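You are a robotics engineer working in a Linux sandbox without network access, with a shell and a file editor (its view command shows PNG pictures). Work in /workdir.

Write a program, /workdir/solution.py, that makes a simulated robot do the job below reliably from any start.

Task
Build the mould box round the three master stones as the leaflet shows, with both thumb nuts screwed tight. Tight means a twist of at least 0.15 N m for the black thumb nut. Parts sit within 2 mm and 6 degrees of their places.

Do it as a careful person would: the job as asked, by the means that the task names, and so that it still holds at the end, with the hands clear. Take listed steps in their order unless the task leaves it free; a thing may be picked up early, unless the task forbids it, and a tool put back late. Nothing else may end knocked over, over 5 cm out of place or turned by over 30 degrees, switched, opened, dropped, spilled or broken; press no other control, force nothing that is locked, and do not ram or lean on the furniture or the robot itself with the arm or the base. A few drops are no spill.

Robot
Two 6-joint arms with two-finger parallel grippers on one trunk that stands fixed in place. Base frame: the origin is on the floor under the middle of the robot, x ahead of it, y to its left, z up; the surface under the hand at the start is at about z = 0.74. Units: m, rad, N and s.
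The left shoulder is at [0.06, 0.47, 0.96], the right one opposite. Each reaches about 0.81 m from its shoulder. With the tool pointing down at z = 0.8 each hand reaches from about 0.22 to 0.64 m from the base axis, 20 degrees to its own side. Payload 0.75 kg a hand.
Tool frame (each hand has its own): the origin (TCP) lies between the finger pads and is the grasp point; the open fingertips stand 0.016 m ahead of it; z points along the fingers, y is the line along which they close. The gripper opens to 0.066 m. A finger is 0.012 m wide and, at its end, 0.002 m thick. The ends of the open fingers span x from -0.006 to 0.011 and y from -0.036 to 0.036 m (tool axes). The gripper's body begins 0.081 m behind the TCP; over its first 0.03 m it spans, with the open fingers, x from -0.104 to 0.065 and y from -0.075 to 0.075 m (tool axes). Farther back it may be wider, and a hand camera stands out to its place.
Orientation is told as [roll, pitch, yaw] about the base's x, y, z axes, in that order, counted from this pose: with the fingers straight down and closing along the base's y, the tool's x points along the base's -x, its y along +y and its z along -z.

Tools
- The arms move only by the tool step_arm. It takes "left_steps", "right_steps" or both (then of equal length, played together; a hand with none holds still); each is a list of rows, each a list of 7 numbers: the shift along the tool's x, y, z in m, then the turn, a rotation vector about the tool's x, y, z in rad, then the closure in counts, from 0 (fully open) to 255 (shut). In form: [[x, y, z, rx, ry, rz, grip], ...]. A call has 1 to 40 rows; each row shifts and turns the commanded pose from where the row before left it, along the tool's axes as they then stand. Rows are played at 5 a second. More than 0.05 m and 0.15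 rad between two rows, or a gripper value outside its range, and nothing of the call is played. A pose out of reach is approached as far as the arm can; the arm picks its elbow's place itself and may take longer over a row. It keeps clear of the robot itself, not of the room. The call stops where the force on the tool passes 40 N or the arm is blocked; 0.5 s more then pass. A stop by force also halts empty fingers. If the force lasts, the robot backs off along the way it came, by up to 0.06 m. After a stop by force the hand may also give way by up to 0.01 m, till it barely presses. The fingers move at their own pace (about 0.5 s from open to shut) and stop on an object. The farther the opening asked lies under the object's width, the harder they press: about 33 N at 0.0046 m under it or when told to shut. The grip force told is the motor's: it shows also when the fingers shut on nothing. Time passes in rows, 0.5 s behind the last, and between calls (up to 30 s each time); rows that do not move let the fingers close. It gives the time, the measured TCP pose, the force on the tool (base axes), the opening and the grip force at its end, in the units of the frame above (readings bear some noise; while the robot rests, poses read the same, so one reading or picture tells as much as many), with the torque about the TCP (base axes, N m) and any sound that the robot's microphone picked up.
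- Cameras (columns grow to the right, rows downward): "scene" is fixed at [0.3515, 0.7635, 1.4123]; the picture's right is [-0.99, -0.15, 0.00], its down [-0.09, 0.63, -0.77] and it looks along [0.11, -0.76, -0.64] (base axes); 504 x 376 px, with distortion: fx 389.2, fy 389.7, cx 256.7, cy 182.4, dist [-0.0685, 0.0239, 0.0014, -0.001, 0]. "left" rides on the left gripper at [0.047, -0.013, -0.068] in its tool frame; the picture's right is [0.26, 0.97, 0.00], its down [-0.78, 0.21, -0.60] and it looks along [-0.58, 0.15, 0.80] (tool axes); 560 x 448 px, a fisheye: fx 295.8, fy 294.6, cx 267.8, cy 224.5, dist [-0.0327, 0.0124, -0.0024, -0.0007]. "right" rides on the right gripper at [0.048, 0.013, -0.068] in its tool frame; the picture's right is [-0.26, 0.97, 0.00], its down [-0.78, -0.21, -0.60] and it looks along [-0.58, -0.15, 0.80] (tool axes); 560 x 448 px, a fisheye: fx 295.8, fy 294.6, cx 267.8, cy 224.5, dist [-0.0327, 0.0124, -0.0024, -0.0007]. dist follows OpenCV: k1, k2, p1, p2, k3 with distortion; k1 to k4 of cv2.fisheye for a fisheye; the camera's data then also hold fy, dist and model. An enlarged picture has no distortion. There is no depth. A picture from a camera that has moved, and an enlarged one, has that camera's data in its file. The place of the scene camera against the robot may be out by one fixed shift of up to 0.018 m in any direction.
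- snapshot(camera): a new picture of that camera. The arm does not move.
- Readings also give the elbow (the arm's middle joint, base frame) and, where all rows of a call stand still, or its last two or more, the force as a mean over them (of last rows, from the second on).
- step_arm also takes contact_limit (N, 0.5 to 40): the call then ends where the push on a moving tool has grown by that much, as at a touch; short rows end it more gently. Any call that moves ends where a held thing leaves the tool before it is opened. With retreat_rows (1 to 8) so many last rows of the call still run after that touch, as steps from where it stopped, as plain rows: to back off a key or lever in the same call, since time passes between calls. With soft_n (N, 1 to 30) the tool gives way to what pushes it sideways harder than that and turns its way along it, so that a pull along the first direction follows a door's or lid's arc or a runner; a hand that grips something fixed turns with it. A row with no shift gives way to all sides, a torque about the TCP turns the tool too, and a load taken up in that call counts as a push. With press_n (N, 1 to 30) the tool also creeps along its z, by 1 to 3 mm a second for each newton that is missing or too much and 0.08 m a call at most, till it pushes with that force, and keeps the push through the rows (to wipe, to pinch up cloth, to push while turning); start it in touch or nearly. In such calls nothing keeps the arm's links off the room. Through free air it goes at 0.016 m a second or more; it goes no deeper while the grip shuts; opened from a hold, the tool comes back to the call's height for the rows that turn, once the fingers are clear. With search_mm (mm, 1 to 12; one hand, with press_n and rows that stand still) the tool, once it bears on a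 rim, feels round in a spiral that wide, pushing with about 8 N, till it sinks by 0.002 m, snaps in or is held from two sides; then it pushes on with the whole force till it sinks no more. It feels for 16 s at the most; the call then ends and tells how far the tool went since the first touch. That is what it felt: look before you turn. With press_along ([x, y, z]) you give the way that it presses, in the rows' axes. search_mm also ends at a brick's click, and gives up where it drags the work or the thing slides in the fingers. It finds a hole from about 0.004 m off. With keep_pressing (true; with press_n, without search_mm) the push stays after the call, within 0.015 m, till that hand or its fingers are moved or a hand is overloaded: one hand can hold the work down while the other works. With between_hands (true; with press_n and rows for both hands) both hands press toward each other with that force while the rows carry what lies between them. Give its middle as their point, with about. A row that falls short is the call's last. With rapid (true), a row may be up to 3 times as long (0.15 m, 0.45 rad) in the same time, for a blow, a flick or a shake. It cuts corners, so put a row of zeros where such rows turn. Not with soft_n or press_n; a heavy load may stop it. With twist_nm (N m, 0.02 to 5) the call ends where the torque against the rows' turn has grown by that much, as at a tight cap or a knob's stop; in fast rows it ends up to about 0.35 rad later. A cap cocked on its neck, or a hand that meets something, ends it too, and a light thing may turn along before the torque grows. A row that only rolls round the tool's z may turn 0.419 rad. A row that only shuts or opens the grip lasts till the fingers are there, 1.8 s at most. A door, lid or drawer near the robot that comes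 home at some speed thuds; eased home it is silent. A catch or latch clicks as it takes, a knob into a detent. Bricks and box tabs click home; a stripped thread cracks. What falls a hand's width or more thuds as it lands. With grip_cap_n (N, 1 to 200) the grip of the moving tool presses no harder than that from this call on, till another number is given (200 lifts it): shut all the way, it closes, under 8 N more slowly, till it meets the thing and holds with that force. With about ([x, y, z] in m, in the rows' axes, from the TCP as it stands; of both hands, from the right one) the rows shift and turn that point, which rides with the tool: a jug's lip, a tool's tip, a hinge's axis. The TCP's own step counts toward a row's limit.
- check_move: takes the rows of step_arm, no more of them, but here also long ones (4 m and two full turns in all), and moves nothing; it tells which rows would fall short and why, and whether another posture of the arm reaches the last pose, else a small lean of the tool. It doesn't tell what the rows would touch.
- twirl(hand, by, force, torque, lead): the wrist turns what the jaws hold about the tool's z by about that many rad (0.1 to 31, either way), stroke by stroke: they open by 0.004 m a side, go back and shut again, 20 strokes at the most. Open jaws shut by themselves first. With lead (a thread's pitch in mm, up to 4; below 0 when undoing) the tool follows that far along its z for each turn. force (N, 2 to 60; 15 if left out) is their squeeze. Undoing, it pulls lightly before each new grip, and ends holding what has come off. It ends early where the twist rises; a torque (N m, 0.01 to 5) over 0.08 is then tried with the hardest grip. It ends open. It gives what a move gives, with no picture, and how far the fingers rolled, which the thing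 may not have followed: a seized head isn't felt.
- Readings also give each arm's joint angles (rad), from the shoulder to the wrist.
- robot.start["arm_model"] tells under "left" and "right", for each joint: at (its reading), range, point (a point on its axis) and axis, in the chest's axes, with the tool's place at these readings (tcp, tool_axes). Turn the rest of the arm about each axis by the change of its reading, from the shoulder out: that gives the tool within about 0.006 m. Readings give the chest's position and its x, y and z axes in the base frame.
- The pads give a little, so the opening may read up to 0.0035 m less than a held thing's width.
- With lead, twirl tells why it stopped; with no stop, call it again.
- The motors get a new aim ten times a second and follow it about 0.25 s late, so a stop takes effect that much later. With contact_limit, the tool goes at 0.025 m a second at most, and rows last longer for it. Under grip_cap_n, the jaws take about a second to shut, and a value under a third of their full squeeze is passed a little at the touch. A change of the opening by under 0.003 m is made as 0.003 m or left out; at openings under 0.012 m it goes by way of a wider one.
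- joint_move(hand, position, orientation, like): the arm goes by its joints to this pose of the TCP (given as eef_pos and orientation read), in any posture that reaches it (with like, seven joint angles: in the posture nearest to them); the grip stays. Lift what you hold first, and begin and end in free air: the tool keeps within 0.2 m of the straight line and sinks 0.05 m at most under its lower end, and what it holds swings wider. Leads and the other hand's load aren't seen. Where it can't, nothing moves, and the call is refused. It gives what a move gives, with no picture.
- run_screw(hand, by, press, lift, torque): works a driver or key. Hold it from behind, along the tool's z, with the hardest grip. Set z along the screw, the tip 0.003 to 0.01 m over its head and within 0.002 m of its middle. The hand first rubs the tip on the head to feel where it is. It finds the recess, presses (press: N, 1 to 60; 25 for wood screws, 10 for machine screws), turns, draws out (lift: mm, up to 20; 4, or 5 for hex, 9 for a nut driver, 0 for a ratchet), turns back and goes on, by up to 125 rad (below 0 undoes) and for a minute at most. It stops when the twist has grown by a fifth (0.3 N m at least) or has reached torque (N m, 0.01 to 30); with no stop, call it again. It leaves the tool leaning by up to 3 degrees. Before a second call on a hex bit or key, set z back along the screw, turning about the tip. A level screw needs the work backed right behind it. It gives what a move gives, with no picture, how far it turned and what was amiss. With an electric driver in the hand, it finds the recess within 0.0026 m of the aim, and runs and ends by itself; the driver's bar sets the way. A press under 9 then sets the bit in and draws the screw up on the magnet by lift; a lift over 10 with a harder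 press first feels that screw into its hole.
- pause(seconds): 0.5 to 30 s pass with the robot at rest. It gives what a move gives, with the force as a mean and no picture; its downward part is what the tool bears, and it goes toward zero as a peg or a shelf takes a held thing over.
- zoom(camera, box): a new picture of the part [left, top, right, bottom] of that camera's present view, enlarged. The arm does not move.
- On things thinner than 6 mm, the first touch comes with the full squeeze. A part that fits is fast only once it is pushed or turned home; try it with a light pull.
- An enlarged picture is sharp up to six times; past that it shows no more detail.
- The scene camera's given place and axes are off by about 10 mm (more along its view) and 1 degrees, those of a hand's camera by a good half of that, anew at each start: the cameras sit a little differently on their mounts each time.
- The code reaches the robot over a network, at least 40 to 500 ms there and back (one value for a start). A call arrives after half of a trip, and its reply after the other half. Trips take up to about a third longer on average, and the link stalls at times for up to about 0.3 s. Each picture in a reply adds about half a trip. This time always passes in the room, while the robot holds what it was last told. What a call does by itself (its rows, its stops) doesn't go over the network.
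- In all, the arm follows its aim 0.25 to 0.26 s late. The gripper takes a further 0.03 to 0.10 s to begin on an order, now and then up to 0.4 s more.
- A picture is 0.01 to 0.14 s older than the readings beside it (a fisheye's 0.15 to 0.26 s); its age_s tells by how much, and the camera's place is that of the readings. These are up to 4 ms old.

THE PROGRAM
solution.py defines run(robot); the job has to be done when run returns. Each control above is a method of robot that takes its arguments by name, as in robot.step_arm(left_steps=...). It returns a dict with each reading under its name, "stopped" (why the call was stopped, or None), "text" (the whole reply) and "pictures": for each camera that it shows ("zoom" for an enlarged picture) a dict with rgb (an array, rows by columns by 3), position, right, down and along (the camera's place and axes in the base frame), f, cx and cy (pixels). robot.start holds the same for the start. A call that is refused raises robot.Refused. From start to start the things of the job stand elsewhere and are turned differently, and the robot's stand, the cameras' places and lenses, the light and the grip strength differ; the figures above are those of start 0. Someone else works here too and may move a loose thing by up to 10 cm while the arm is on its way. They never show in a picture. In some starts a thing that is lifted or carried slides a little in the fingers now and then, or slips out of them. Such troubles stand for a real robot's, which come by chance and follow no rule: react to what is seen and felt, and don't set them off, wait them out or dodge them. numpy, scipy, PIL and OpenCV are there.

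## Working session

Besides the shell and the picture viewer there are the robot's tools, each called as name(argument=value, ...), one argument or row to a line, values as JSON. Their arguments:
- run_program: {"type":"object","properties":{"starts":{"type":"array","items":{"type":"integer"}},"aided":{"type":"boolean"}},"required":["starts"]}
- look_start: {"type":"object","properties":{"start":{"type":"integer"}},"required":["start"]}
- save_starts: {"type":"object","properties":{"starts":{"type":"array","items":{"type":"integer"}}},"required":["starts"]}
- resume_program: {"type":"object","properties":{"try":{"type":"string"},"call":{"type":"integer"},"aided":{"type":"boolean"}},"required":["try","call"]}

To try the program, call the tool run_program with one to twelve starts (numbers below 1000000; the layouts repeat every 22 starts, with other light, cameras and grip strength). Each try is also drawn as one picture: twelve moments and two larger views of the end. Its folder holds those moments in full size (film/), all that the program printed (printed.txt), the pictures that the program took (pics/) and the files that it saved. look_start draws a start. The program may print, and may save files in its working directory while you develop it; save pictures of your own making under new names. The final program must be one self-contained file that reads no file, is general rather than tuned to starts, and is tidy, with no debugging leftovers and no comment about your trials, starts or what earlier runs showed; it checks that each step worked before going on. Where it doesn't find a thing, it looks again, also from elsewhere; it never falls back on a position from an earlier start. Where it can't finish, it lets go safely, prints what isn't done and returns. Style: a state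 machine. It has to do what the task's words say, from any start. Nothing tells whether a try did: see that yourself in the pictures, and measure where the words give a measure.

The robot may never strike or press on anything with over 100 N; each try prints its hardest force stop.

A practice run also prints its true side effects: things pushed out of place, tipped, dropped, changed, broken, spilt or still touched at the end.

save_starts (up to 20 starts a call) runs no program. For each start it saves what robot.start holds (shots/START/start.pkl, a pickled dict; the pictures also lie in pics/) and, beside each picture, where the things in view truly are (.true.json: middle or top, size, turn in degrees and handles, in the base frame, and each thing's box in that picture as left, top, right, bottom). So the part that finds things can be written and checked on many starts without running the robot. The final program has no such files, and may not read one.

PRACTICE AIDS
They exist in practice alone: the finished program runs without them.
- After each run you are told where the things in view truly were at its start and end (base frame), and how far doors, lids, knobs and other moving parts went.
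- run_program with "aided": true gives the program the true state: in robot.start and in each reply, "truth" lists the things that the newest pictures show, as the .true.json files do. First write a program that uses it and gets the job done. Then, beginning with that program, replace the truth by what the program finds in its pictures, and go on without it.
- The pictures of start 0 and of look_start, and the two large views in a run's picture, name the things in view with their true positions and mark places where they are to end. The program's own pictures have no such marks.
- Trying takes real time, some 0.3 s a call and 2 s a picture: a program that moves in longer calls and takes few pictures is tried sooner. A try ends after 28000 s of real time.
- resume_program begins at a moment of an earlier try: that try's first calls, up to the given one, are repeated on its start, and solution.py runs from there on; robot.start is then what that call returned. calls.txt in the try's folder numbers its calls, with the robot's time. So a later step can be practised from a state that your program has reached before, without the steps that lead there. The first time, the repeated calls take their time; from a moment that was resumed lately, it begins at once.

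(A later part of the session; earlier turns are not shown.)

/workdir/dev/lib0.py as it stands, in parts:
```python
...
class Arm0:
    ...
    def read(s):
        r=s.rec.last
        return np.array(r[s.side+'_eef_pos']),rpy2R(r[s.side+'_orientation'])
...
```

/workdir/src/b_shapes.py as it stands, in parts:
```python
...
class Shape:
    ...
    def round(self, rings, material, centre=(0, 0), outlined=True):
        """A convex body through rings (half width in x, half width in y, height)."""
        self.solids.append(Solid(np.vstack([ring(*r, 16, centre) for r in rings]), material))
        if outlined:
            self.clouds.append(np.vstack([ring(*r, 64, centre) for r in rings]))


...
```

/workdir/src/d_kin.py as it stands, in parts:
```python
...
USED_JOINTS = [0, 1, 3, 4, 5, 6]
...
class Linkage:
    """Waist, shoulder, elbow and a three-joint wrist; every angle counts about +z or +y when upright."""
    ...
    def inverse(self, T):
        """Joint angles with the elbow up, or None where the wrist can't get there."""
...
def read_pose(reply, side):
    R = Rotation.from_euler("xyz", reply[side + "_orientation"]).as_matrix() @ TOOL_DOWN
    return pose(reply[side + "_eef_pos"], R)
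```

```bash
cd /workdir/dev; cat > f2.py <<'E'
exec(open('/workdir/dev/load.py').read())
am,log=pickle.load(open(f'/workdir/runs/010_start4/log.pkl','rb')); s='left'
K=Linkage({'arm_model':am,'chest position':[0,0,.96]},s)
Q=np.array([np.array(r[s+'_joint angles'])[USED_JOINTS]*K.signs for c,r in log]); QP=np.array([K.inverse(read_pose(r,s)) for c,r in log]); C=np.array([c[s] for c,r in log])
for k in range(0,44):
    c0=C[k//11*11]
    print(k%11,((C[k]-c0)*1e3).round().astype(int),((Q[k]-C[k])*1e3).round(1),((QP[k]-C[k])*1e3).round(1))
E
python3 f2.py
```

```text
0 [0 0 0 0 0 0] [-0.1 17.7  4.4 -1.6  0.  -1.7] [ 0.5 17.2  5.5 -1.8 -2.1 -1.7]
1 [-20 -40 -30 -30 -30 -30] [-0.1 38.7 13.4 -0.6  7.   0.3] [ 0.4 38.6 14.   0.2  5.3 -1. ]
2 [-20 -40 -30 -30 -30 -30] [-0.1 38.7 12.4 -0.6  7.  -2.7] [ 0.7 38.5 12.4 -0.8  5.1 -2.6]
3 [-20 -40 -30 -30 -30 -30] [-0.1 38.7 12.4 -0.6  7.  -2.7] [ 0.5 38.6 10.4 -1.7  6.7 -1.3]
4 [-22 -44 -33 -33 -33 -33] [ 0.9 40.7 13.4  2.4  1.   0.3] [ 1.  40.2 13.7  3.8 -0.1 -2.2]
5 [-24 -48 -36 -36 -36 -36] [-1.1 39.7 14.4  5.4  4.  -5.7] [-2.4 38.9 14.4  6.6  2.9 -8.3]
6 [20 40 30 30 30 30] [ -3.1   7.7  -0.6  -3.6 -11.   -6.7] [ -2.4   6.4  -0.6  -3.7 -12.8  -8. ]
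7 [20 40 30 30 30 30] [ -3.1   7.7   2.4   0.4 -11.   -6.7] [ -2.5   6.5   3.3   0.6 -12.1  -7.8]
8 [20 40 30 30 30 30] [ -3.1   7.7   4.4   0.4 -11.   -6.7] [ -2.4   6.7   4.2   1.4 -12.2  -8.3]
9 [22 44 33 33 33 33] [ -2.1   5.7   3.4   0.4 -12.   -2.7] [ -1.1   5.8   2.1   0.1 -12.3  -3.2]
10 [24 48 36 36 36 36] [-2.1  4.7  0.4 -0.6 -7.  -5.7] [-2.2  4.5  0.8  0.7 -7.2 -8. ]
0 [0 0 0 0 0 0] [ 3.1 28.2  1.7 -1.2 -3.4  0.5] [ 1.6 27.6  1.1  0.2 -3.6 -0.2]
1 [ 20  40  30  30 -30 -30] [-1.9 -3.8 -1.3 -6.2  1.6  4.5] [-2.  -3.5 -0.4 -3.6  2.3  1.4]
2 [ 20  40  30  30 -30 -30] [-1.9 -3.8  0.7 -4.2  1.6  4.5] [-1.5 -2.5  0.3 -3.6  2.5  1.6]
3 [ 20  40  30  30 -30 -30] [-1.9 -3.8  2.7 -4.2  1.6  4.5] [-2.2 -3.1  2.  -3.4  1.6  0.5]
4 [ 22  44  33  33 -33 -33] [-1.9 -7.8 -0.3 -7.2  1.6  7.5] [-0.7 -6.9  0.6 -8.5  0.2  6.5]
5 [ 24  48  36  36 -36 -36] [-1.9 -6.8 -1.3 -3.2  2.6  6.5] [-3.5 -6.5 -0.7 -1.4  2.9  3.6]
6 [-20 -40 -30 -30  30  30] [ 7.1 24.2 17.7  0.8  0.6  5.5] [ 6.7 24.5 16.2  1.1  1.1  4.1]
7 [-20 -40 -30 -30  30  30] [ 3.1 22.2 15.7 -0.2  2.6  5.5] [ 4.6 24.1 13.2 -1.4  3.6  4.6]
8 [-20 -40 -30 -30  30  30] [ 3.1 22.2 13.7 -0.2  2.6  5.5] [ 4.6 22.8 13.2 -1.5  2.9  4.8]
9 [-22 -44 -33 -33  33  33] [ 4.1 24.2 14.7 -3.2  1.6  2.5] [ 3.9 24.8 14.  -1.8  2.6  0.2]
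10 [-24 -48 -36 -36  36  36] [-2.9 23.2 16.7 -0.2 -1.4 -3.5] [-2.9 24.2 16.   1.4 -1.2 -5.7]
0 [0 0 0 0 0 0] [-1.8 -5.9 13.3  7.4 11.  -2.7] [-0.8 -5.6 14.4  5.5  9.8 -3.4]
1 [-20 -40 -30  30 -30  30] [ 1.2 30.1 10.3  3.4 11.  -3.7] [ 0.2 30.4 10.2  4.  10.1 -4.8]
2 [-20 -40 -30  30 -30  30] [-2.8 27.1 10.3  6.4  6.  -4.7] [-2.6 26.9 10.1  6.4  5.5 -5.1]
3 [-20 -40 -30  30 -30  30] [-2.8 27.1 10.3  6.4  4.  -4.7] [-2.5 26.  10.6  5.4  4.  -4.5]
4 [-22 -44 -33  33 -33  33] [-0.8 31.1 12.3  0.4  5.   2.3] [-2.2 30.5 12.2  3.2  6.2 -1.5]
5 [-24 -48 -36  36 -36  36] [-1.8 30.1 15.3  7.4  8.  -7.7] [-0.1 28.7 14.7  6.6  7.2 -7. ]
6 [ 20  40  30 -30  30 -30] [  1.2 -10.9   6.3   5.4  -3.    9.3] [  1.  -11.1   6.6   8.   -5.9   7.1]
7 [ 20  40  30 -30  30 -30] [ 1.2 -9.9  8.3  5.4 -3.   7.3] [  1.7 -11.2  10.2   7.   -6.3   5.9]
8 [ 20  40  30 -30  30 -30] [ 3.2 -7.9 10.3  2.4 -3.   7.3] [ 1.3 -7.4 10.8  3.  -5.8  4.5]
9 [ 22  44  33 -33  33 -33] [ 1.2 -6.9  7.3  5.4 -1.   7.3] [ 1.6 -7.2  6.8  4.9 -2.6  5.6]
10 [ 24  48  36 -36  36 -36] [ 6.2 -3.9  7.3 -0.6  6.  10.3] [ 5.8 -3.5  6.4 -1.9  5.5  8.6]
0 [0 0 0 0 0 0] [-0.5 27.1  2.7  3.8 -4.4 -2.4] [-0.4 27.1  2.3  3.  -4.2 -2.6]
1 [ 20  40  30 -30  30  30] [-4.5 -1.9 -4.3  7.8 -1.4 -4.4] [-3.5 -3.  -4.1  6.5 -2.6 -3.5]
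2 [ 20  40  30 -30  30  30] [-3.5 -1.9 -4.3  5.8 -0.4 -4.4] [-3.  -1.3 -4.2  6.8 -0.2 -3.5]
3 [ 20  40  30 -30  30  30] [-3.5 -1.9 -2.3  5.8 -0.4 -4.4] [-3.2 -1.1 -3.3  6.9  0.6 -3.8]
4 [ 22  44  33 -33  33  33] [-3.5 -2.9 -2.3  5.8 -1.4 -0.4] [-2.6 -2.8 -1.5  5.1 -3.7 -1.5]
5 [ 24  48  36 -36  36  36] [-0.5 -4.9  1.7  1.8 -2.4  3.6] [-1.1 -5.6  2.2  2.8 -3.2  3.4]
6 [-20 -40 -30  30 -30 -30] [ 5.5 24.1 13.7 -6.2 12.6  8.6] [ 6.1 23.6 14.6 -6.5 10.   8.3]
7 [-20 -40 -30  30 -30 -30] [ 3.5 22.1 10.7 -1.2 11.6  1.6] [ 2.8 22.9 10.6 -0.5 11.  -0.3]
8 [-20 -40 -30  30 -30 -30] [ 2.5 22.1 10.7 -1.2 11.6  1.6] [ 2.5 22.   9.9 -0.4 10.5 -0.6]
9 [-22 -44 -33  33 -33 -33] [ 4.5 24.1 11.7 -4.2 12.6  4.6] [ 4.5 23.8 12.  -3.4 10.7  2.6]
10 [-24 -48 -36  36 -36 -36] [-0.5 25.1 10.7  2.8  8.6 -2.4] [-0.  23.6 12.8  1.7  7.4 -2.7]
```

```bash
cd /workdir; ls; ls src dev runs; wc -l src/*.py; cat src/a_math.py src/b_shapes.py
```

```text
dev
mont.py
pics
runs
shots
solution.py
src
start0
tools_truth.py
dev:
__pycache__
ba.py
build.py
e1.py
f1.py
f2.py
g0.py
g1.pkl
g1.py
g2.pkl
g2.py
g3.pkl
g3.py
g4.py
g5.pkl
g5.py
k1.py
kin.py
lib0.py
load.py

runs:
002_start0
003_start0
005_start9
006_start0
007_start0
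008_start4
009_start4
010_start1
010_start4
010_start7

src:
a_math.py
b_shapes.py
c_vision.py
d_kin.py
   98 src/a_math.py
   82 src/b_shapes.py
  255 src/c_vision.py
   83 src/d_kin.py
  518 total
import numpy as np
import cv2
from scipy.ndimage import gaussian_filter1d
from scipy.spatial import ConvexHull
from scipy.spatial.transform import Rotation

# ---------------------------------------------------------------- rigid motions

X, Y, Z = np.eye(3)
MM = 1e-3
DEG = np.pi / 180
TOOL_DOWN = np.diag([-1.0, 1.0, -1.0])


def rot(vector):
    """Rotation matrix of a rotation vector."""
    return cv2.Rodrigues(np.asarray(vector, float).reshape(3, 1))[0]


def rotvec(matrix):
    return Rotation.from_matrix(matrix).as_rotvec()


def pose(position=(0, 0, 0), rotation=None):
    T = np.eye(4)
    T[:3, 3] = position
    if rotation is not None:
        T[:3, :3] = rotation
    return T


def inv(T):
    return pose(-T[:3, :3].T @ T[:3, 3], T[:3, :3].T)


def apply(T, points):
    return np.asarray(points) @ T[:3, :3].T + T[:3, 3]


def shifted(T, shift):
    return pose(T[:3, 3] + shift, T[:3, :3])


def nudged(T, twist):
    """T shifted by twist[:3] and turned about its own origin by twist[3:], in outer axes."""
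    return pose(T[:3, 3] + twist[:3], rot(twist[3:]) @ T[:3, :3])


def between(A, B):
    """The twist for which nudged(A, twist) is B."""
    return np.r_[B[:3, 3] - A[:3, 3], rotvec(B[:3, :3] @ A[:3, :3].T)]


def unit(v):
    return v / (np.linalg.norm(v, axis=-1, keepdims=True) + 1e-12)


def norm(v):
    return float(np.linalg.norm(v))


def skew(v):
    return np.array([[0, -v[2], v[1]], [v[2], 0, -v[0]], [-v[1], v[0], 0.0]])


def lever(arm):
    """Carries a twist about one point over to a point that lies `arm` farther."""
    M = np.eye(6)
    M[:3, 3:] = -skew(arm)
    return M


def spread(shift, turn):
    """Covariance of a twist from standard deviations in mm and degrees."""
    return np.diag(np.r_[np.broadcast_to(shift, 3) * MM, np.broadcast_to(turn, 3) * DEG] ** 2)


def turned(cov, R):
    M = np.kron(np.eye(2), R)
    return M @ cov @ M.T


def heading(v):
    return float(np.arctan2(v[1], v[0]))


def wrap(angle, period=2 * np.pi):
    return (angle + period / 2) % period - period / 2


def tilt_of(T):
    return float(np.arccos(np.clip(T[2, 2], -1, 1)))


def orthonormal(M):
    U, _, V = np.linalg.svd(M)
    return U @ V


# ---------------------------------------------------------------- what the parts look like

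WOOD, SLATE, WHITE, TEAL, STONE, ORANGE, BLACK, FINGER, UNKNOWN = range(9)
# Logarithms of brightness, red over green and blue over green, each against those of the wood.
LOOKS = np.array([[0, 0, 0], [-0.45, -0.24, 0.42], [0.25, -0.15, 0.27], [-0.45, -0.85, 0.30],
                  [-0.10, -0.16, 0.28], [-0.15, 0.40, -0.25], [-1.0, -0.18, 0.35], [-1.3, -0.12, 0.25], [0, 0, 0]])
SHADE = 0.45
TRUST = np.array([0.5, 1.0, 1.0])
TABLE_Z = 0.74


def polyline(corners, closed=False, pitch=1.0 * MM):
    """Points along a line through the corners, each with the stretch of line that it stands for."""
    corners = np.asarray(corners, float)
    if closed:
        corners = np.vstack([corners, corners[:1]])
    legs = np.diff(corners, axis=0)
    counts = np.maximum(np.round(np.linalg.norm(legs, axis=1) / pitch).astype(int), 1)
    leg = np.repeat(np.arange(len(legs)), counts)
    share = (np.arange(len(leg)) - np.repeat(np.cumsum(counts) - counts, counts) + 0.5) / counts[leg]
    return corners[leg] + legs[leg] * share[:, None], legs[leg] / counts[leg, None]


def ring(a, b, z, count=48, centre=(0, 0)):
    angles = np.arange(count) * 2 * np.pi / count
    return np.c_[centre[0] + a * np.cos(angles), centre[1] + b * np.sin(angles), np.full(count, z)]


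def box_corners(low, high):
    return np.array([[x, y, z] for x in (low[0], high[0]) for y in (low[1], high[1]) for z in (low[2], high[2])], float)


class Solid:
    """A convex piece of one material."""

    def __init__(self, corners, material):
        faces = np.unique(np.round(ConvexHull(corners).equations, 7), axis=0)
        self.normals, self.levels, self.material = faces[:, :3], -faces[:, 3] - 0.05 * MM, material
        self.corners = corners
        self.middle = (corners.min(0) + corners.max(0)) / 2
        self.radius = np.linalg.norm(corners - self.middle, axis=1).max()


class Shape:
    """Convex pieces that hide things, and the edges and round outlines that show in pictures."""

    def __init__(self):
        self.solids, self.clouds = [], []
        self.points, self.tangents, self.marks = np.zeros((3, 0, 3))

    def box(self, low, high, material):
        self.solids.append(Solid(box_corners(low, high), material))

    def line(self, corners, closed=False, hollow=0):
        """An edge; with `hollow`, the rim of a dark hollow on that side (1: left, seen from above)."""
        points, tangents = polyline(corners, closed)
        self.points = np.vstack([self.points, points])
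        self.tangents = np.vstack([self.tangents, tangents])
        self.marks = np.vstack([self.marks, hollow * unit(np.cross(Z, tangents))])

    def block(self, low, high, material):
        self.box(low, high, material)
        corners = box_corners(low, high)
        for i in range(8):
            for bit in (1, 2, 4):
                if not i & bit:
                    self.line(corners[[i, i | bit]])

    def round(self, rings, material, centre=(0, 0), outlined=True):
        """A convex body through rings (half width in x, half width in y, height)."""
        self.solids.append(Solid(np.vstack([ring(*r, 16, centre) for r in rings]), material))
        if outlined:
            self.clouds.append(np.vstack([ring(*r, 64, centre) for r in rings]))


class Thing:
    """A shape at a pose."""

    def __init__(self, shape, T):
        self.shape, self.T = shape, T
```

```bash
cd /workdir; cat src/c_vision.py src/d_kin.py; cat dev/build.py dev/load.py dev/lib0.py
```

```text
# ---------------------------------------------------------------- pictures


class View:
    """One picture with its lens, and the pose of its camera as far as it is known."""

    def __init__(self, picture, cam=None):
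        self.rgb = np.asarray(picture["rgb"]).astype(np.float32)
        self.height, self.width = self.rgb.shape[:2]
        self.focal = np.array([picture["f"], picture.get("fy", picture["f"])], float)
        self.centre = np.array([picture["cx"], picture["cy"]], float)
        self.fisheye = picture.get("model") == "fisheye"
        self.dist = np.asarray(picture.get("dist", np.zeros(5)), float)
        axes = np.array([picture["right"], picture["down"], picture["along"]], float).T
        self.told = pose(picture["position"], orthonormal(axes))
        self.cam = self.told if cam is None else cam
        blank = (self.rgb.max(2) < 1).astype(np.uint8)
        blank = cv2.morphologyEx(blank, cv2.MORPH_OPEN, np.ones((5, 5), np.uint8))
        self.blind = cv2.dilate(blank, np.ones((9, 9), np.uint8)) > 0

    def project(self, points):
        x, y, z = apply(inv(self.cam), points).T
        k = self.dist
        if self.fisheye:
            r = np.hypot(x, y) + 1e-12
            angle = np.minimum(np.arctan2(r, z), 1.7)
            a = angle ** 2
            scale = angle * (1 + a * (k[0] + a * (k[1] + a * (k[2] + a * k[3])))) / r
            return np.stack([x * scale, y * scale], -1) * self.focal + self.centre
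        z = np.maximum(z, 1e-4)
        x, y = x / z, y / z
        a = np.minimum(x * x + y * y, 2.0)
        scale = 1 + a * (k[0] + a * (k[1] + a * k[4]))
        u = x * scale + 2 * k[2] * x * y + k[3] * (a + 2 * x * x)
        v = y * scale + 2 * k[3] * x * y + k[2] * (a + 2 * y * y)
        return np.stack([u, v], -1) * self.focal + self.centre

    def rays(self, pixels):
        """Unit directions, in the base frame, of the given pixels."""
        K = np.array([[self.focal[0], 0, self.centre[0]], [0, self.focal[1], self.centre[1]], [0, 0, 1]])
        pixels = np.asarray(pixels, float).reshape(-1, 1, 2)
        undistort = cv2.fisheye.undistortPoints if self.fisheye else cv2.undistortPoints
        flat = undistort(pixels, K, self.dist).reshape(-1, 2)
        return unit(np.c_[flat, np.ones(len(flat))]) @ self.cam[:3, :3].T

    def on_level(self, pixels, z):
        """Where the pixels' rays meet the level z."""
        rays, eye = self.rays(pixels), self.cam[:3, 3]
        return eye + rays * ((z - eye[2]) / np.minimum(rays[:, 2], -1e-3))[:, None]

    def shows(self, pixels, border=3):
        u, v = pixels.T
        inside = (u > border) & (u < self.width - 1 - border) & (v > border) & (v < self.height - 1 - border)
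        inside[inside] = ~self.blind[v[inside].astype(int), u[inside].astype(int)]
        return inside

    def sample(self, pixels):
        pixels = pixels.astype(np.float32)
        return cv2.remap(self.rgb, pixels[..., 0], pixels[..., 1], cv2.INTER_LINEAR, borderMode=cv2.BORDER_REPLICATE)


def cast(eye, rays, things):
    """First hit of each ray: its distance, its material and how far its face looks up."""
    depth = np.where(rays[:, 2] < -1e-3, (TABLE_Z - 0.02 - eye[2]) / np.minimum(rays[:, 2], -1e-3), 9.0)
    material = np.full(len(rays), WOOD)
    upward = np.ones(len(rays))
    for thing in things:
        R = thing.T[:3, :3]
        origin, local = (eye - thing.T[:3, 3]) @ R, rays @ R
        for solid in thing.shape.solids:
            offset = solid.middle - origin
            along = local @ offset
            near = np.flatnonzero(offset @ offset - np.maximum(along, 0) ** 2 < solid.radius ** 2)
            if not len(near):
                continue
            slope = local[near] @ solid.normals.T
            with np.errstate(divide="ignore", invalid="ignore"):
                meet = (solid.levels - solid.normals @ origin) / slope
            entries = np.where(slope < 0, meet, -np.inf)
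            face = entries.argmax(1)
            enter = entries[np.arange(len(near)), face]
            hit = (enter < np.where(slope >= 0, meet, np.inf).min(1)) & (enter > 0) & (enter < depth[near])
            depth[near[hit]] = enter[hit]
            material[near[hit]] = solid.material
            upward[near[hit]] = solid.normals[face[hit]] @ R[2]
    return depth, material, upward


def outline(points, eye):
    """Points and tangents along the outline of a convex cloud as seen from the eye."""
    ahead = unit(points.mean(0) - eye)
    across = unit(np.cross(ahead, X if abs(ahead[0]) < 0.8 else Y))
    offsets = points - eye
    flat = offsets @ np.c_[across, np.cross(ahead, across)] / np.maximum(offsets @ ahead, 1e-4)[:, None]
    corners = points[cv2.convexHull(flat.astype(np.float32), returnPoints=False).ravel()]
    return polyline(corners, closed=True)


def features(change):
    """Relative changes of red, green and blue as changes of brightness and two hues."""
    red, green, blue = np.moveaxis(change, -1, 0)
    return np.stack([(red + green + blue) / 3, red - green, blue - green], -1)


class Edges:
    """The edges of some things that a view should show, with the colour step due across each."""

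    def __init__(self, view, things, scene, spacing):
        eye = view.cam[:3, 3]
        points, tangents, marks, owner = [], [], [], []
        for index, thing in enumerate(things):
            shape, local_eye = thing.shape, apply(inv(thing.T), eye)
            groups = [(shape.points, shape.tangents, shape.marks)]
            for cloud in shape.clouds:
                p, t = outline(cloud, local_eye)
                groups.append((p, t, np.zeros_like(p)))
            for p, t, m in groups:
                points.append(apply(thing.T, p))
                tangents.append(t @ thing.T[:3, :3].T)
                marks.append(m @ thing.T[:3, :3].T)
                owner.append(np.full(len(p), index))
        points, tangents, marks, owner = map(np.concatenate, (points, tangents, marks, owner))
        pixels = view.project(points)
        along = view.project(points + tangents * 0.1) - pixels
        length = np.linalg.norm(along, axis=1) * 10
        steps = np.floor(np.cumsum(np.minimum(length, spacing)) / spacing + 1e-6)
        keep = view.shows(pixels) & (np.diff(steps, prepend=-1) > 0) & (length > 1e-3)
        self.count = 0
        if not keep.any():
            return
        points, marks, owner, pixels, along = points[keep], marks[keep], owner[keep], pixels[keep], unit(along[keep])
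        normal = along[:, ::-1] * [1, -1]
        rays = np.concatenate([unit(points - eye), view.rays(pixels - normal * 1.5), view.rays(pixels + normal * 1.5)])
        depth, material, upward = (a.reshape(3, -1) for a in cast(eye, rays, scene))
        distance = np.linalg.norm(points - eye, axis=1)
        step = LOOKS[material[2]] - LOOKS[material[1]]
        step[:, 0] += SHADE * (np.maximum(upward[2], 0) - np.maximum(upward[1], 0))
        side = np.sign(((view.project(points + marks * 1e-4) - pixels) * normal).sum(1))
        marked = marks.any(1) & (material[1] == material[2])
        step[marked, 0] = -0.5 * side[marked]
        seen = (depth[0] > distance - 2.5 * MM) & (depth[1:].min(0) > distance - 12 * MM)
        seen &= (material != UNKNOWN).all(0) & (np.linalg.norm(step * TRUST, axis=1) > 0.12)
        self.count = int(seen.sum())
        self.points, self.owner, self.pixels = points[seen], owner[seen], pixels[seen]
        self.normal, self.along, self.step = normal[seen], along[seen], step[seen]
        self.marked, self.material = marked[seen], material[1:, seen].T
        self.gradient = np.stack([((view.project(self.points + axis * 1e-5) - self.pixels) * self.normal).sum(1)
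                                  for axis in np.eye(3)], -1) / 1e-5

    def jacobian(self, pivot):
        """Pixels that each edge moves across itself for a twist of the things about the pivot."""
        return np.c_[self.gradient, np.cross(self.points - pivot, self.gradient)]

    def profile(self, view, reach, pitch):
        """How well the picture shows the due step, from 0 to 1, at offsets across each edge."""
        offsets = np.arange(-np.ceil(reach / pitch), np.ceil(reach / pitch) + 1) * pitch
        pixels = self.pixels[:, None] + self.normal[:, None] * offsets[None, :, None]
        colour = sum(view.sample(pixels + self.along[:, None] * k) for k in (-1.5, 0, 1.5)) / 3 + 10
        slope = gaussian_filter1d(colour, max(0.7 / pitch, 0.7), axis=1, order=1, mode="nearest") / pitch
        level = gaussian_filter1d(colour, 5 / pitch, axis=1, mode="nearest")
        change = features(slope / level) * TRUST * 3.2
        due = self.step * TRUST
        size = np.linalg.norm(due, axis=1)[:, None]
        match = np.einsum("nsc,nc->ns", change, due) / size
        fitting = np.maximum(match, 0) ** 2 / (np.linalg.norm(change, axis=2) + 0.02)
        strength = fitting / (0.06 + 0.25 * size)
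        strength *= view.shows(pixels.reshape(-1, 2), 1).reshape(strength.shape)
        return offsets, strength


def peaks(offsets, strength):
    """The three clearest steps along each profile: their offsets and their weights."""
    left, middle, right = strength[:, :-2], strength[:, 1:-1], strength[:, 2:]
    height = np.where((middle >= left) & (middle > right), middle, 0)
    order = np.argsort(-height, axis=1)[:, :4]
    left, middle, right, height = (np.take_along_axis(a, order, 1) for a in (left, middle, right, height))
    fine = 0.5 * (left - right) / np.minimum(left - 2 * middle + right, -1e-9)
    place = offsets[order + 1] + np.clip(fine, -0.5, 0.5) * (offsets[1] - offsets[0])
    weight = height ** 2 / (height ** 2 + 0.5) * (height / (height[:, :1] + 1e-9)) ** 0.5
    return place, weight


def settle(J, place, weight, mean, cov, start, widths, noise):
    """Pulls the edges to the steps near them, within narrowing widths, against a Gaussian prior."""
    prior, x = np.linalg.inv(cov), start
    for width in widths:
        miss = place - (J @ x)[:, None]
        pull = weight * np.exp(-0.5 * (miss / width) ** 2)
        share = pull / (pull.sum(1, keepdims=True) + 0.15)
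        w = share.sum(1) / max(noise, 1.5 * width) ** 2
        aim = (share * place).sum(1) / (share.sum(1) + 1e-9)
        info = J.T @ (J * w[:, None])
        x = np.linalg.solve(info + prior, J.T @ (w * aim) + prior @ mean)
    return x, info, pull.max(1)


class Fit:
    """Outcome of laying things' edges on a picture: the twist that does it, and how sure it is."""

    def __init__(self, twist, info=None, support=(), edges=None):
        self.twist, self.edges, self.support = twist, edges, np.asarray(support)
        self.info = np.zeros((6, 6)) if info is None else info
        self.count = len(self.support)
        self.score = float(self.support.mean()) if self.count else 0.0


EDGE_NOISE = 2.0


def fit_edges(view, things, carried, fixed, pivot, cov, spacing=5.0):
    """Finds the twist about the pivot that lays the things' edges on the picture's.

    The things in `carried` move along and those in `fixed` stay; both only hide edges.
    """
    twist, now = np.zeros(6), cov
    random = np.random.default_rng(0)
    result = Fit(twist)
    for round_ in range(6):
        motion = nudged(pose(pivot), twist) @ pose(-pivot)
        movers = [Thing(t.shape, motion @ t.T) for t in things]
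        scene = movers + [Thing(t.shape, motion @ t.T) for t in carried] + list(fixed)
        edges = Edges(view, movers, scene, spacing)
        if edges.count < 8:
            return Fit(twist)
        J = edges.jacobian(pivot + twist[:3])
        wander = np.percentile(np.sqrt(np.einsum("ni,ij,nj->n", J, now, J)), 85)
        reach = float(np.clip(3 * wander + 4, 6, 70))
        place, weight = peaks(*edges.profile(view, reach, 0.5 if reach < 12 else 1.0))
        starts = [np.zeros(6)]
        width = float(np.clip(wander / 3, 1.5, 7))
        if wander > 2.5:
            guesses = random.multivariate_normal(np.zeros(6), now * 1.5, 1500, method="eigh")
            few = slice(None, None, max(1, edges.count // 200))
            miss = place[few] - (guesses @ J[few].T)[:, :, None]
            merit = (weight[few] / (1 + (miss / width) ** 2)).max(2).sum(1)
            starts += list(guesses[np.argsort(-merit)[:10]])
        final = 0.8 if wander < 12 else 1.5
        widths = np.r_[np.geomspace(width * 1.3, final, 8), final, final]
        best = None
        for start in starts:
            x, info, support = settle(J, place, weight, -twist, cov, start, widths, EDGE_NOISE)
            total = twist + x
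            merit = support.sum() - total @ np.linalg.solve(cov, total) * max(0.3, edges.count / 400)
            if best is None or merit > best[0]:
                best = merit, x, info, support
        _, x, info, support = best
        twist = between(pose(pivot), nudged(nudged(pose(pivot), twist), x))
        result = Fit(twist, info, support, edges)
        moved = float(np.abs(J @ x).max())
        if moved < 0.7 and reach < 12:
            break
        now = np.linalg.inv(np.linalg.inv(now) * 4 + info / (1 + moved ** 2))
    return result


# ---------------------------------------------------------------- the arms' geometry

SIDES = ("left", "right")
USED_JOINTS = [0, 1, 3, 4, 5, 6]


def about_y(a):
    c, s = np.cos(a), np.sin(a)
    return np.array([[c, 0, s], [0, 1, 0], [-s, 0, c]])


def about_z(a):
    c, s = np.cos(a), np.sin(a)
    return np.array([[c, -s, 0], [s, c, 0], [0, 0, 1]])


class Linkage:
    """Waist, shoulder, elbow and a three-joint wrist; every angle counts about +z or +y when upright."""

    def __init__(self, start, side):
        model = start["arm_model"][side]
        points = np.array(model["point"], float)[USED_JOINTS]
        axes = np.array(model["axis"], float)[USED_JOINTS]
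        self.signs = np.array([1.0, 1, 1, 1, 1, 1])
        self.signs[[0, 3, 5]] = np.sign(axes[0, 2])
        self.limits = np.sort(np.array(model["range"], float)[USED_JOINTS] * self.signs[:, None], axis=1)
        self.shoulder = points[1] + np.round(start["chest position"], 3)
        at = np.array(model["at"], float)[USED_JOINTS] * self.signs
        self.upper = (about_z(at[0]) @ about_y(at[1])).T @ (points[2] - points[1]) * [1, 0, 1]
        self.forearm = norm(points[4] - points[2])
        self.hand = norm(np.array(model["tcp"]) - points[4])

    def frames(self, q):
        """Tool pose, and a point on each joint's axis with that axis."""
        waist = about_z(q[0])
        fore = waist @ about_y(q[1] + q[2])
        rolled = fore @ about_z(q[3])
        R = rolled @ about_y(q[4]) @ about_z(q[5])
        elbow = self.shoulder + waist @ about_y(q[1]) @ self.upper
        wrist = elbow + fore[:, 2] * self.forearm
        points = np.array([self.shoulder, self.shoulder, elbow, wrist, wrist, wrist])
        axes = np.array([Z, waist[:, 1], waist[:, 1], fore[:, 2], rolled[:, 1], R[:, 2]])
        return pose(wrist + R[:, 2] * self.hand, R), points, axes

    def forward(self, q):
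        return self.frames(q)[0]

    def jacobian(self, q):
        T, points, axes = self.frames(q)
        return np.vstack([np.cross(axes, T[:3, 3] - points).T, axes.T])

    def inverse(self, T):
        """Joint angles with the elbow up, or None where the wrist can't get there."""
        reach = T[:3, 3] - T[:3, 2] * self.hand - self.shoulder
        upper, span = norm(self.upper), norm(reach)
        cosine = (span ** 2 - upper ** 2 - self.forearm ** 2) / (2 * upper * self.forearm)
        if abs(cosine) > 1:
            return None
        bend, crank = np.arccos(cosine), np.arctan2(self.upper[0], self.upper[2])
        lead = np.arctan2(self.forearm * np.sin(bend), upper + self.forearm * cosine)
        q0 = heading(reach)
        q1 = np.arctan2(np.hypot(reach[0], reach[1]), reach[2]) - lead - crank
        q2 = bend + crank
        W = (about_z(q0) @ about_y(q1 + q2)).T @ T[:3, :3]
        return np.array([q0, q1, q2, np.arctan2(W[1, 2], W[0, 2]), np.arccos(np.clip(W[2, 2], -1, 1)),
                         np.arctan2(W[2, 1], -W[2, 0])])

    def weight_torque(self, q):
        """Rough torque of the arm's own weight on each joint."""
        T, points, axes = self.frames(q)
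        masses = [(1, 0.8, 0.3 * points[1] + 0.7 * points[2]), (2, 0.7, 0.35 * points[2] + 0.65 * points[4]),
                  (4, 0.8, T[:3, 3] - 0.12 * T[:3, 2])]
        torque = np.zeros(6)
        for last, mass, centre in masses:
            torque[:last + 1] += (axes * np.cross(centre - points, -9.81 * mass * Z)).sum(1)[:last + 1]
        return torque


def read_pose(reply, side):
    R = Rotation.from_euler("xyz", reply[side + "_orientation"]).as_matrix() @ TOOL_DOWN
    return pose(reply[side + "_eef_pos"], R)

import sys,glob
# usage: build.py [experiment file]  -> solution.py
parts=sorted(glob.glob('/workdir/src/[a-z]_*.py'))
txt=''.join(open(f).read().rstrip('\n')+'\n\n' for f in parts)
for f in sys.argv[1:]: txt+='\n'+open(f).read()
open('/workdir/solution.py','w').write(txt.rstrip('\n')+'\n')
import sys,pickle,glob,time; sys.path.insert(0,'/workdir/dev')
for _f in sorted(glob.glob('/workdir/src/[a-y]_*.py')): exec(compile(open(_f).read(),_f,'exec'))
np.set_printoptions(linewidth=200,suppress=True,precision=3)
def draw(view,edges=None,support=None,scale=1,im=None):
    if im is None:
        im=np.clip(view.rgb,0,255).astype(np.uint8).copy()
        if scale!=1: im=cv2.resize(im,None,fx=scale,fy=scale,interpolation=cv2.INTER_CUBIC)
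    if edges is not None and edges.count:
        for i,p in enumerate(edges.pixels):
            s=1 if support is None else support[i]
            c=(0,255,0) if s>0.4 else (255,255,0) if s>0.15 else (255,0,0)
            cv2.circle(im,tuple(int(round(16*((v+.5)*scale-.5))) for v in p),12,c,-1,cv2.LINE_AA,4)
    return im
def tile(ims,cols,f='/workdir/pics/m1.png',scale=1,labels=None):
    H=max(i.shape[0] for i in ims);W=max(i.shape[1] for i in ims)
    out=np.zeros(((len(ims)+cols-1)//cols*H,min(cols,len(ims))*W,3),np.uint8)
    for k,i in enumerate(ims):
        out[k//cols*H:k//cols*H+i.shape[0],k%cols*W:k%cols*W+i.shape[1]]=i
        if labels: cv2.putText(out,str(labels[k]),(k%cols*W+4,k//cols*H+18),0,0.55,(255,0,255),2)
    if scale!=1: out=cv2.resize(out,None,fx=scale,fy=scale,interpolation=cv2.INTER_AREA)
    cv2.imwrite(f,out[...,::-1])
import numpy as np, pickle, time
from scipy.spatial.transform import Rotation as Rot
R0=np.diag([-1.,1,-1])
def rpy2R(o): return Rot.from_euler('xyz',o).as_matrix()@R0
def R2rpy(R): return Rot.from_matrix(R@R0).as_euler('xyz')
def rv(v): return Rot.from_rotvec(v).as_matrix()
def lg(R): return Rot.from_matrix(R).as_rotvec()
class Rec:
    """records every call"""
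    def __init__(s,robot):
        s.robot=robot; s.log=[('start',{},robot.start)]; s.last=robot.start
    def __call__(s,name,**kw):
        r=getattr(s.robot,name)(**kw)
        s.log.append((name,kw,r))
        if 'left_eef_pos' in r: s.last=r
        return r
    def save(s,f='log.pkl'): pickle.dump(s.log,open(f,'wb'))
class Arm0:
    def __init__(s,rec,side):
        s.rec=rec;s.side=side; s.p,s.R=s.read(); s.g=0
    def read(s):
        r=s.rec.last
        return np.array(r[s.side+'_eef_pos']),rpy2R(r[s.side+'_orientation'])
    def rows(s,p,R,g=None,step=0.04,ang=0.13,n=None):
        if g is not None: s.g=g
        w=lg(s.R.T@R); d=np.array(p)-s.p
        n=n or max(1,int(np.ceil(max(np.linalg.norm(d)/step,np.linalg.norm(w)/ang))))
        rows=[]
        for i in range(n):
            rows.append([*(s.R.T@d/n),*(w/n),s.g]); s.R=s.R@rv(w/n)
        s.p=np.array(p,float)
        return [[float(x) for x in r] for r in rows]
    def go(s,p,R=None,g=None,hold=0,step=0.04,ang=0.13,n=None,**kw):
        rows=s.rows(p,s.R if R is None else R,g,step,ang,n)+[[0,0,0,0,0,0,s.g]]*hold
        while rows:
            r=s.rec('step_arm',**{s.side+'_steps':rows[:40]},**kw); rows=rows[40:]
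            if r['stopped']: print('STOP',r['stopped']); break
        s.rec.log[-1][1]['cmd']=(s.side,s.p.copy(),s.R.copy())
        return r
    def err(s):
        p,R=s.read(); return np.round((p-s.p)*1e3,1),np.round(lg(R@s.R.T)*1e3,0)
```

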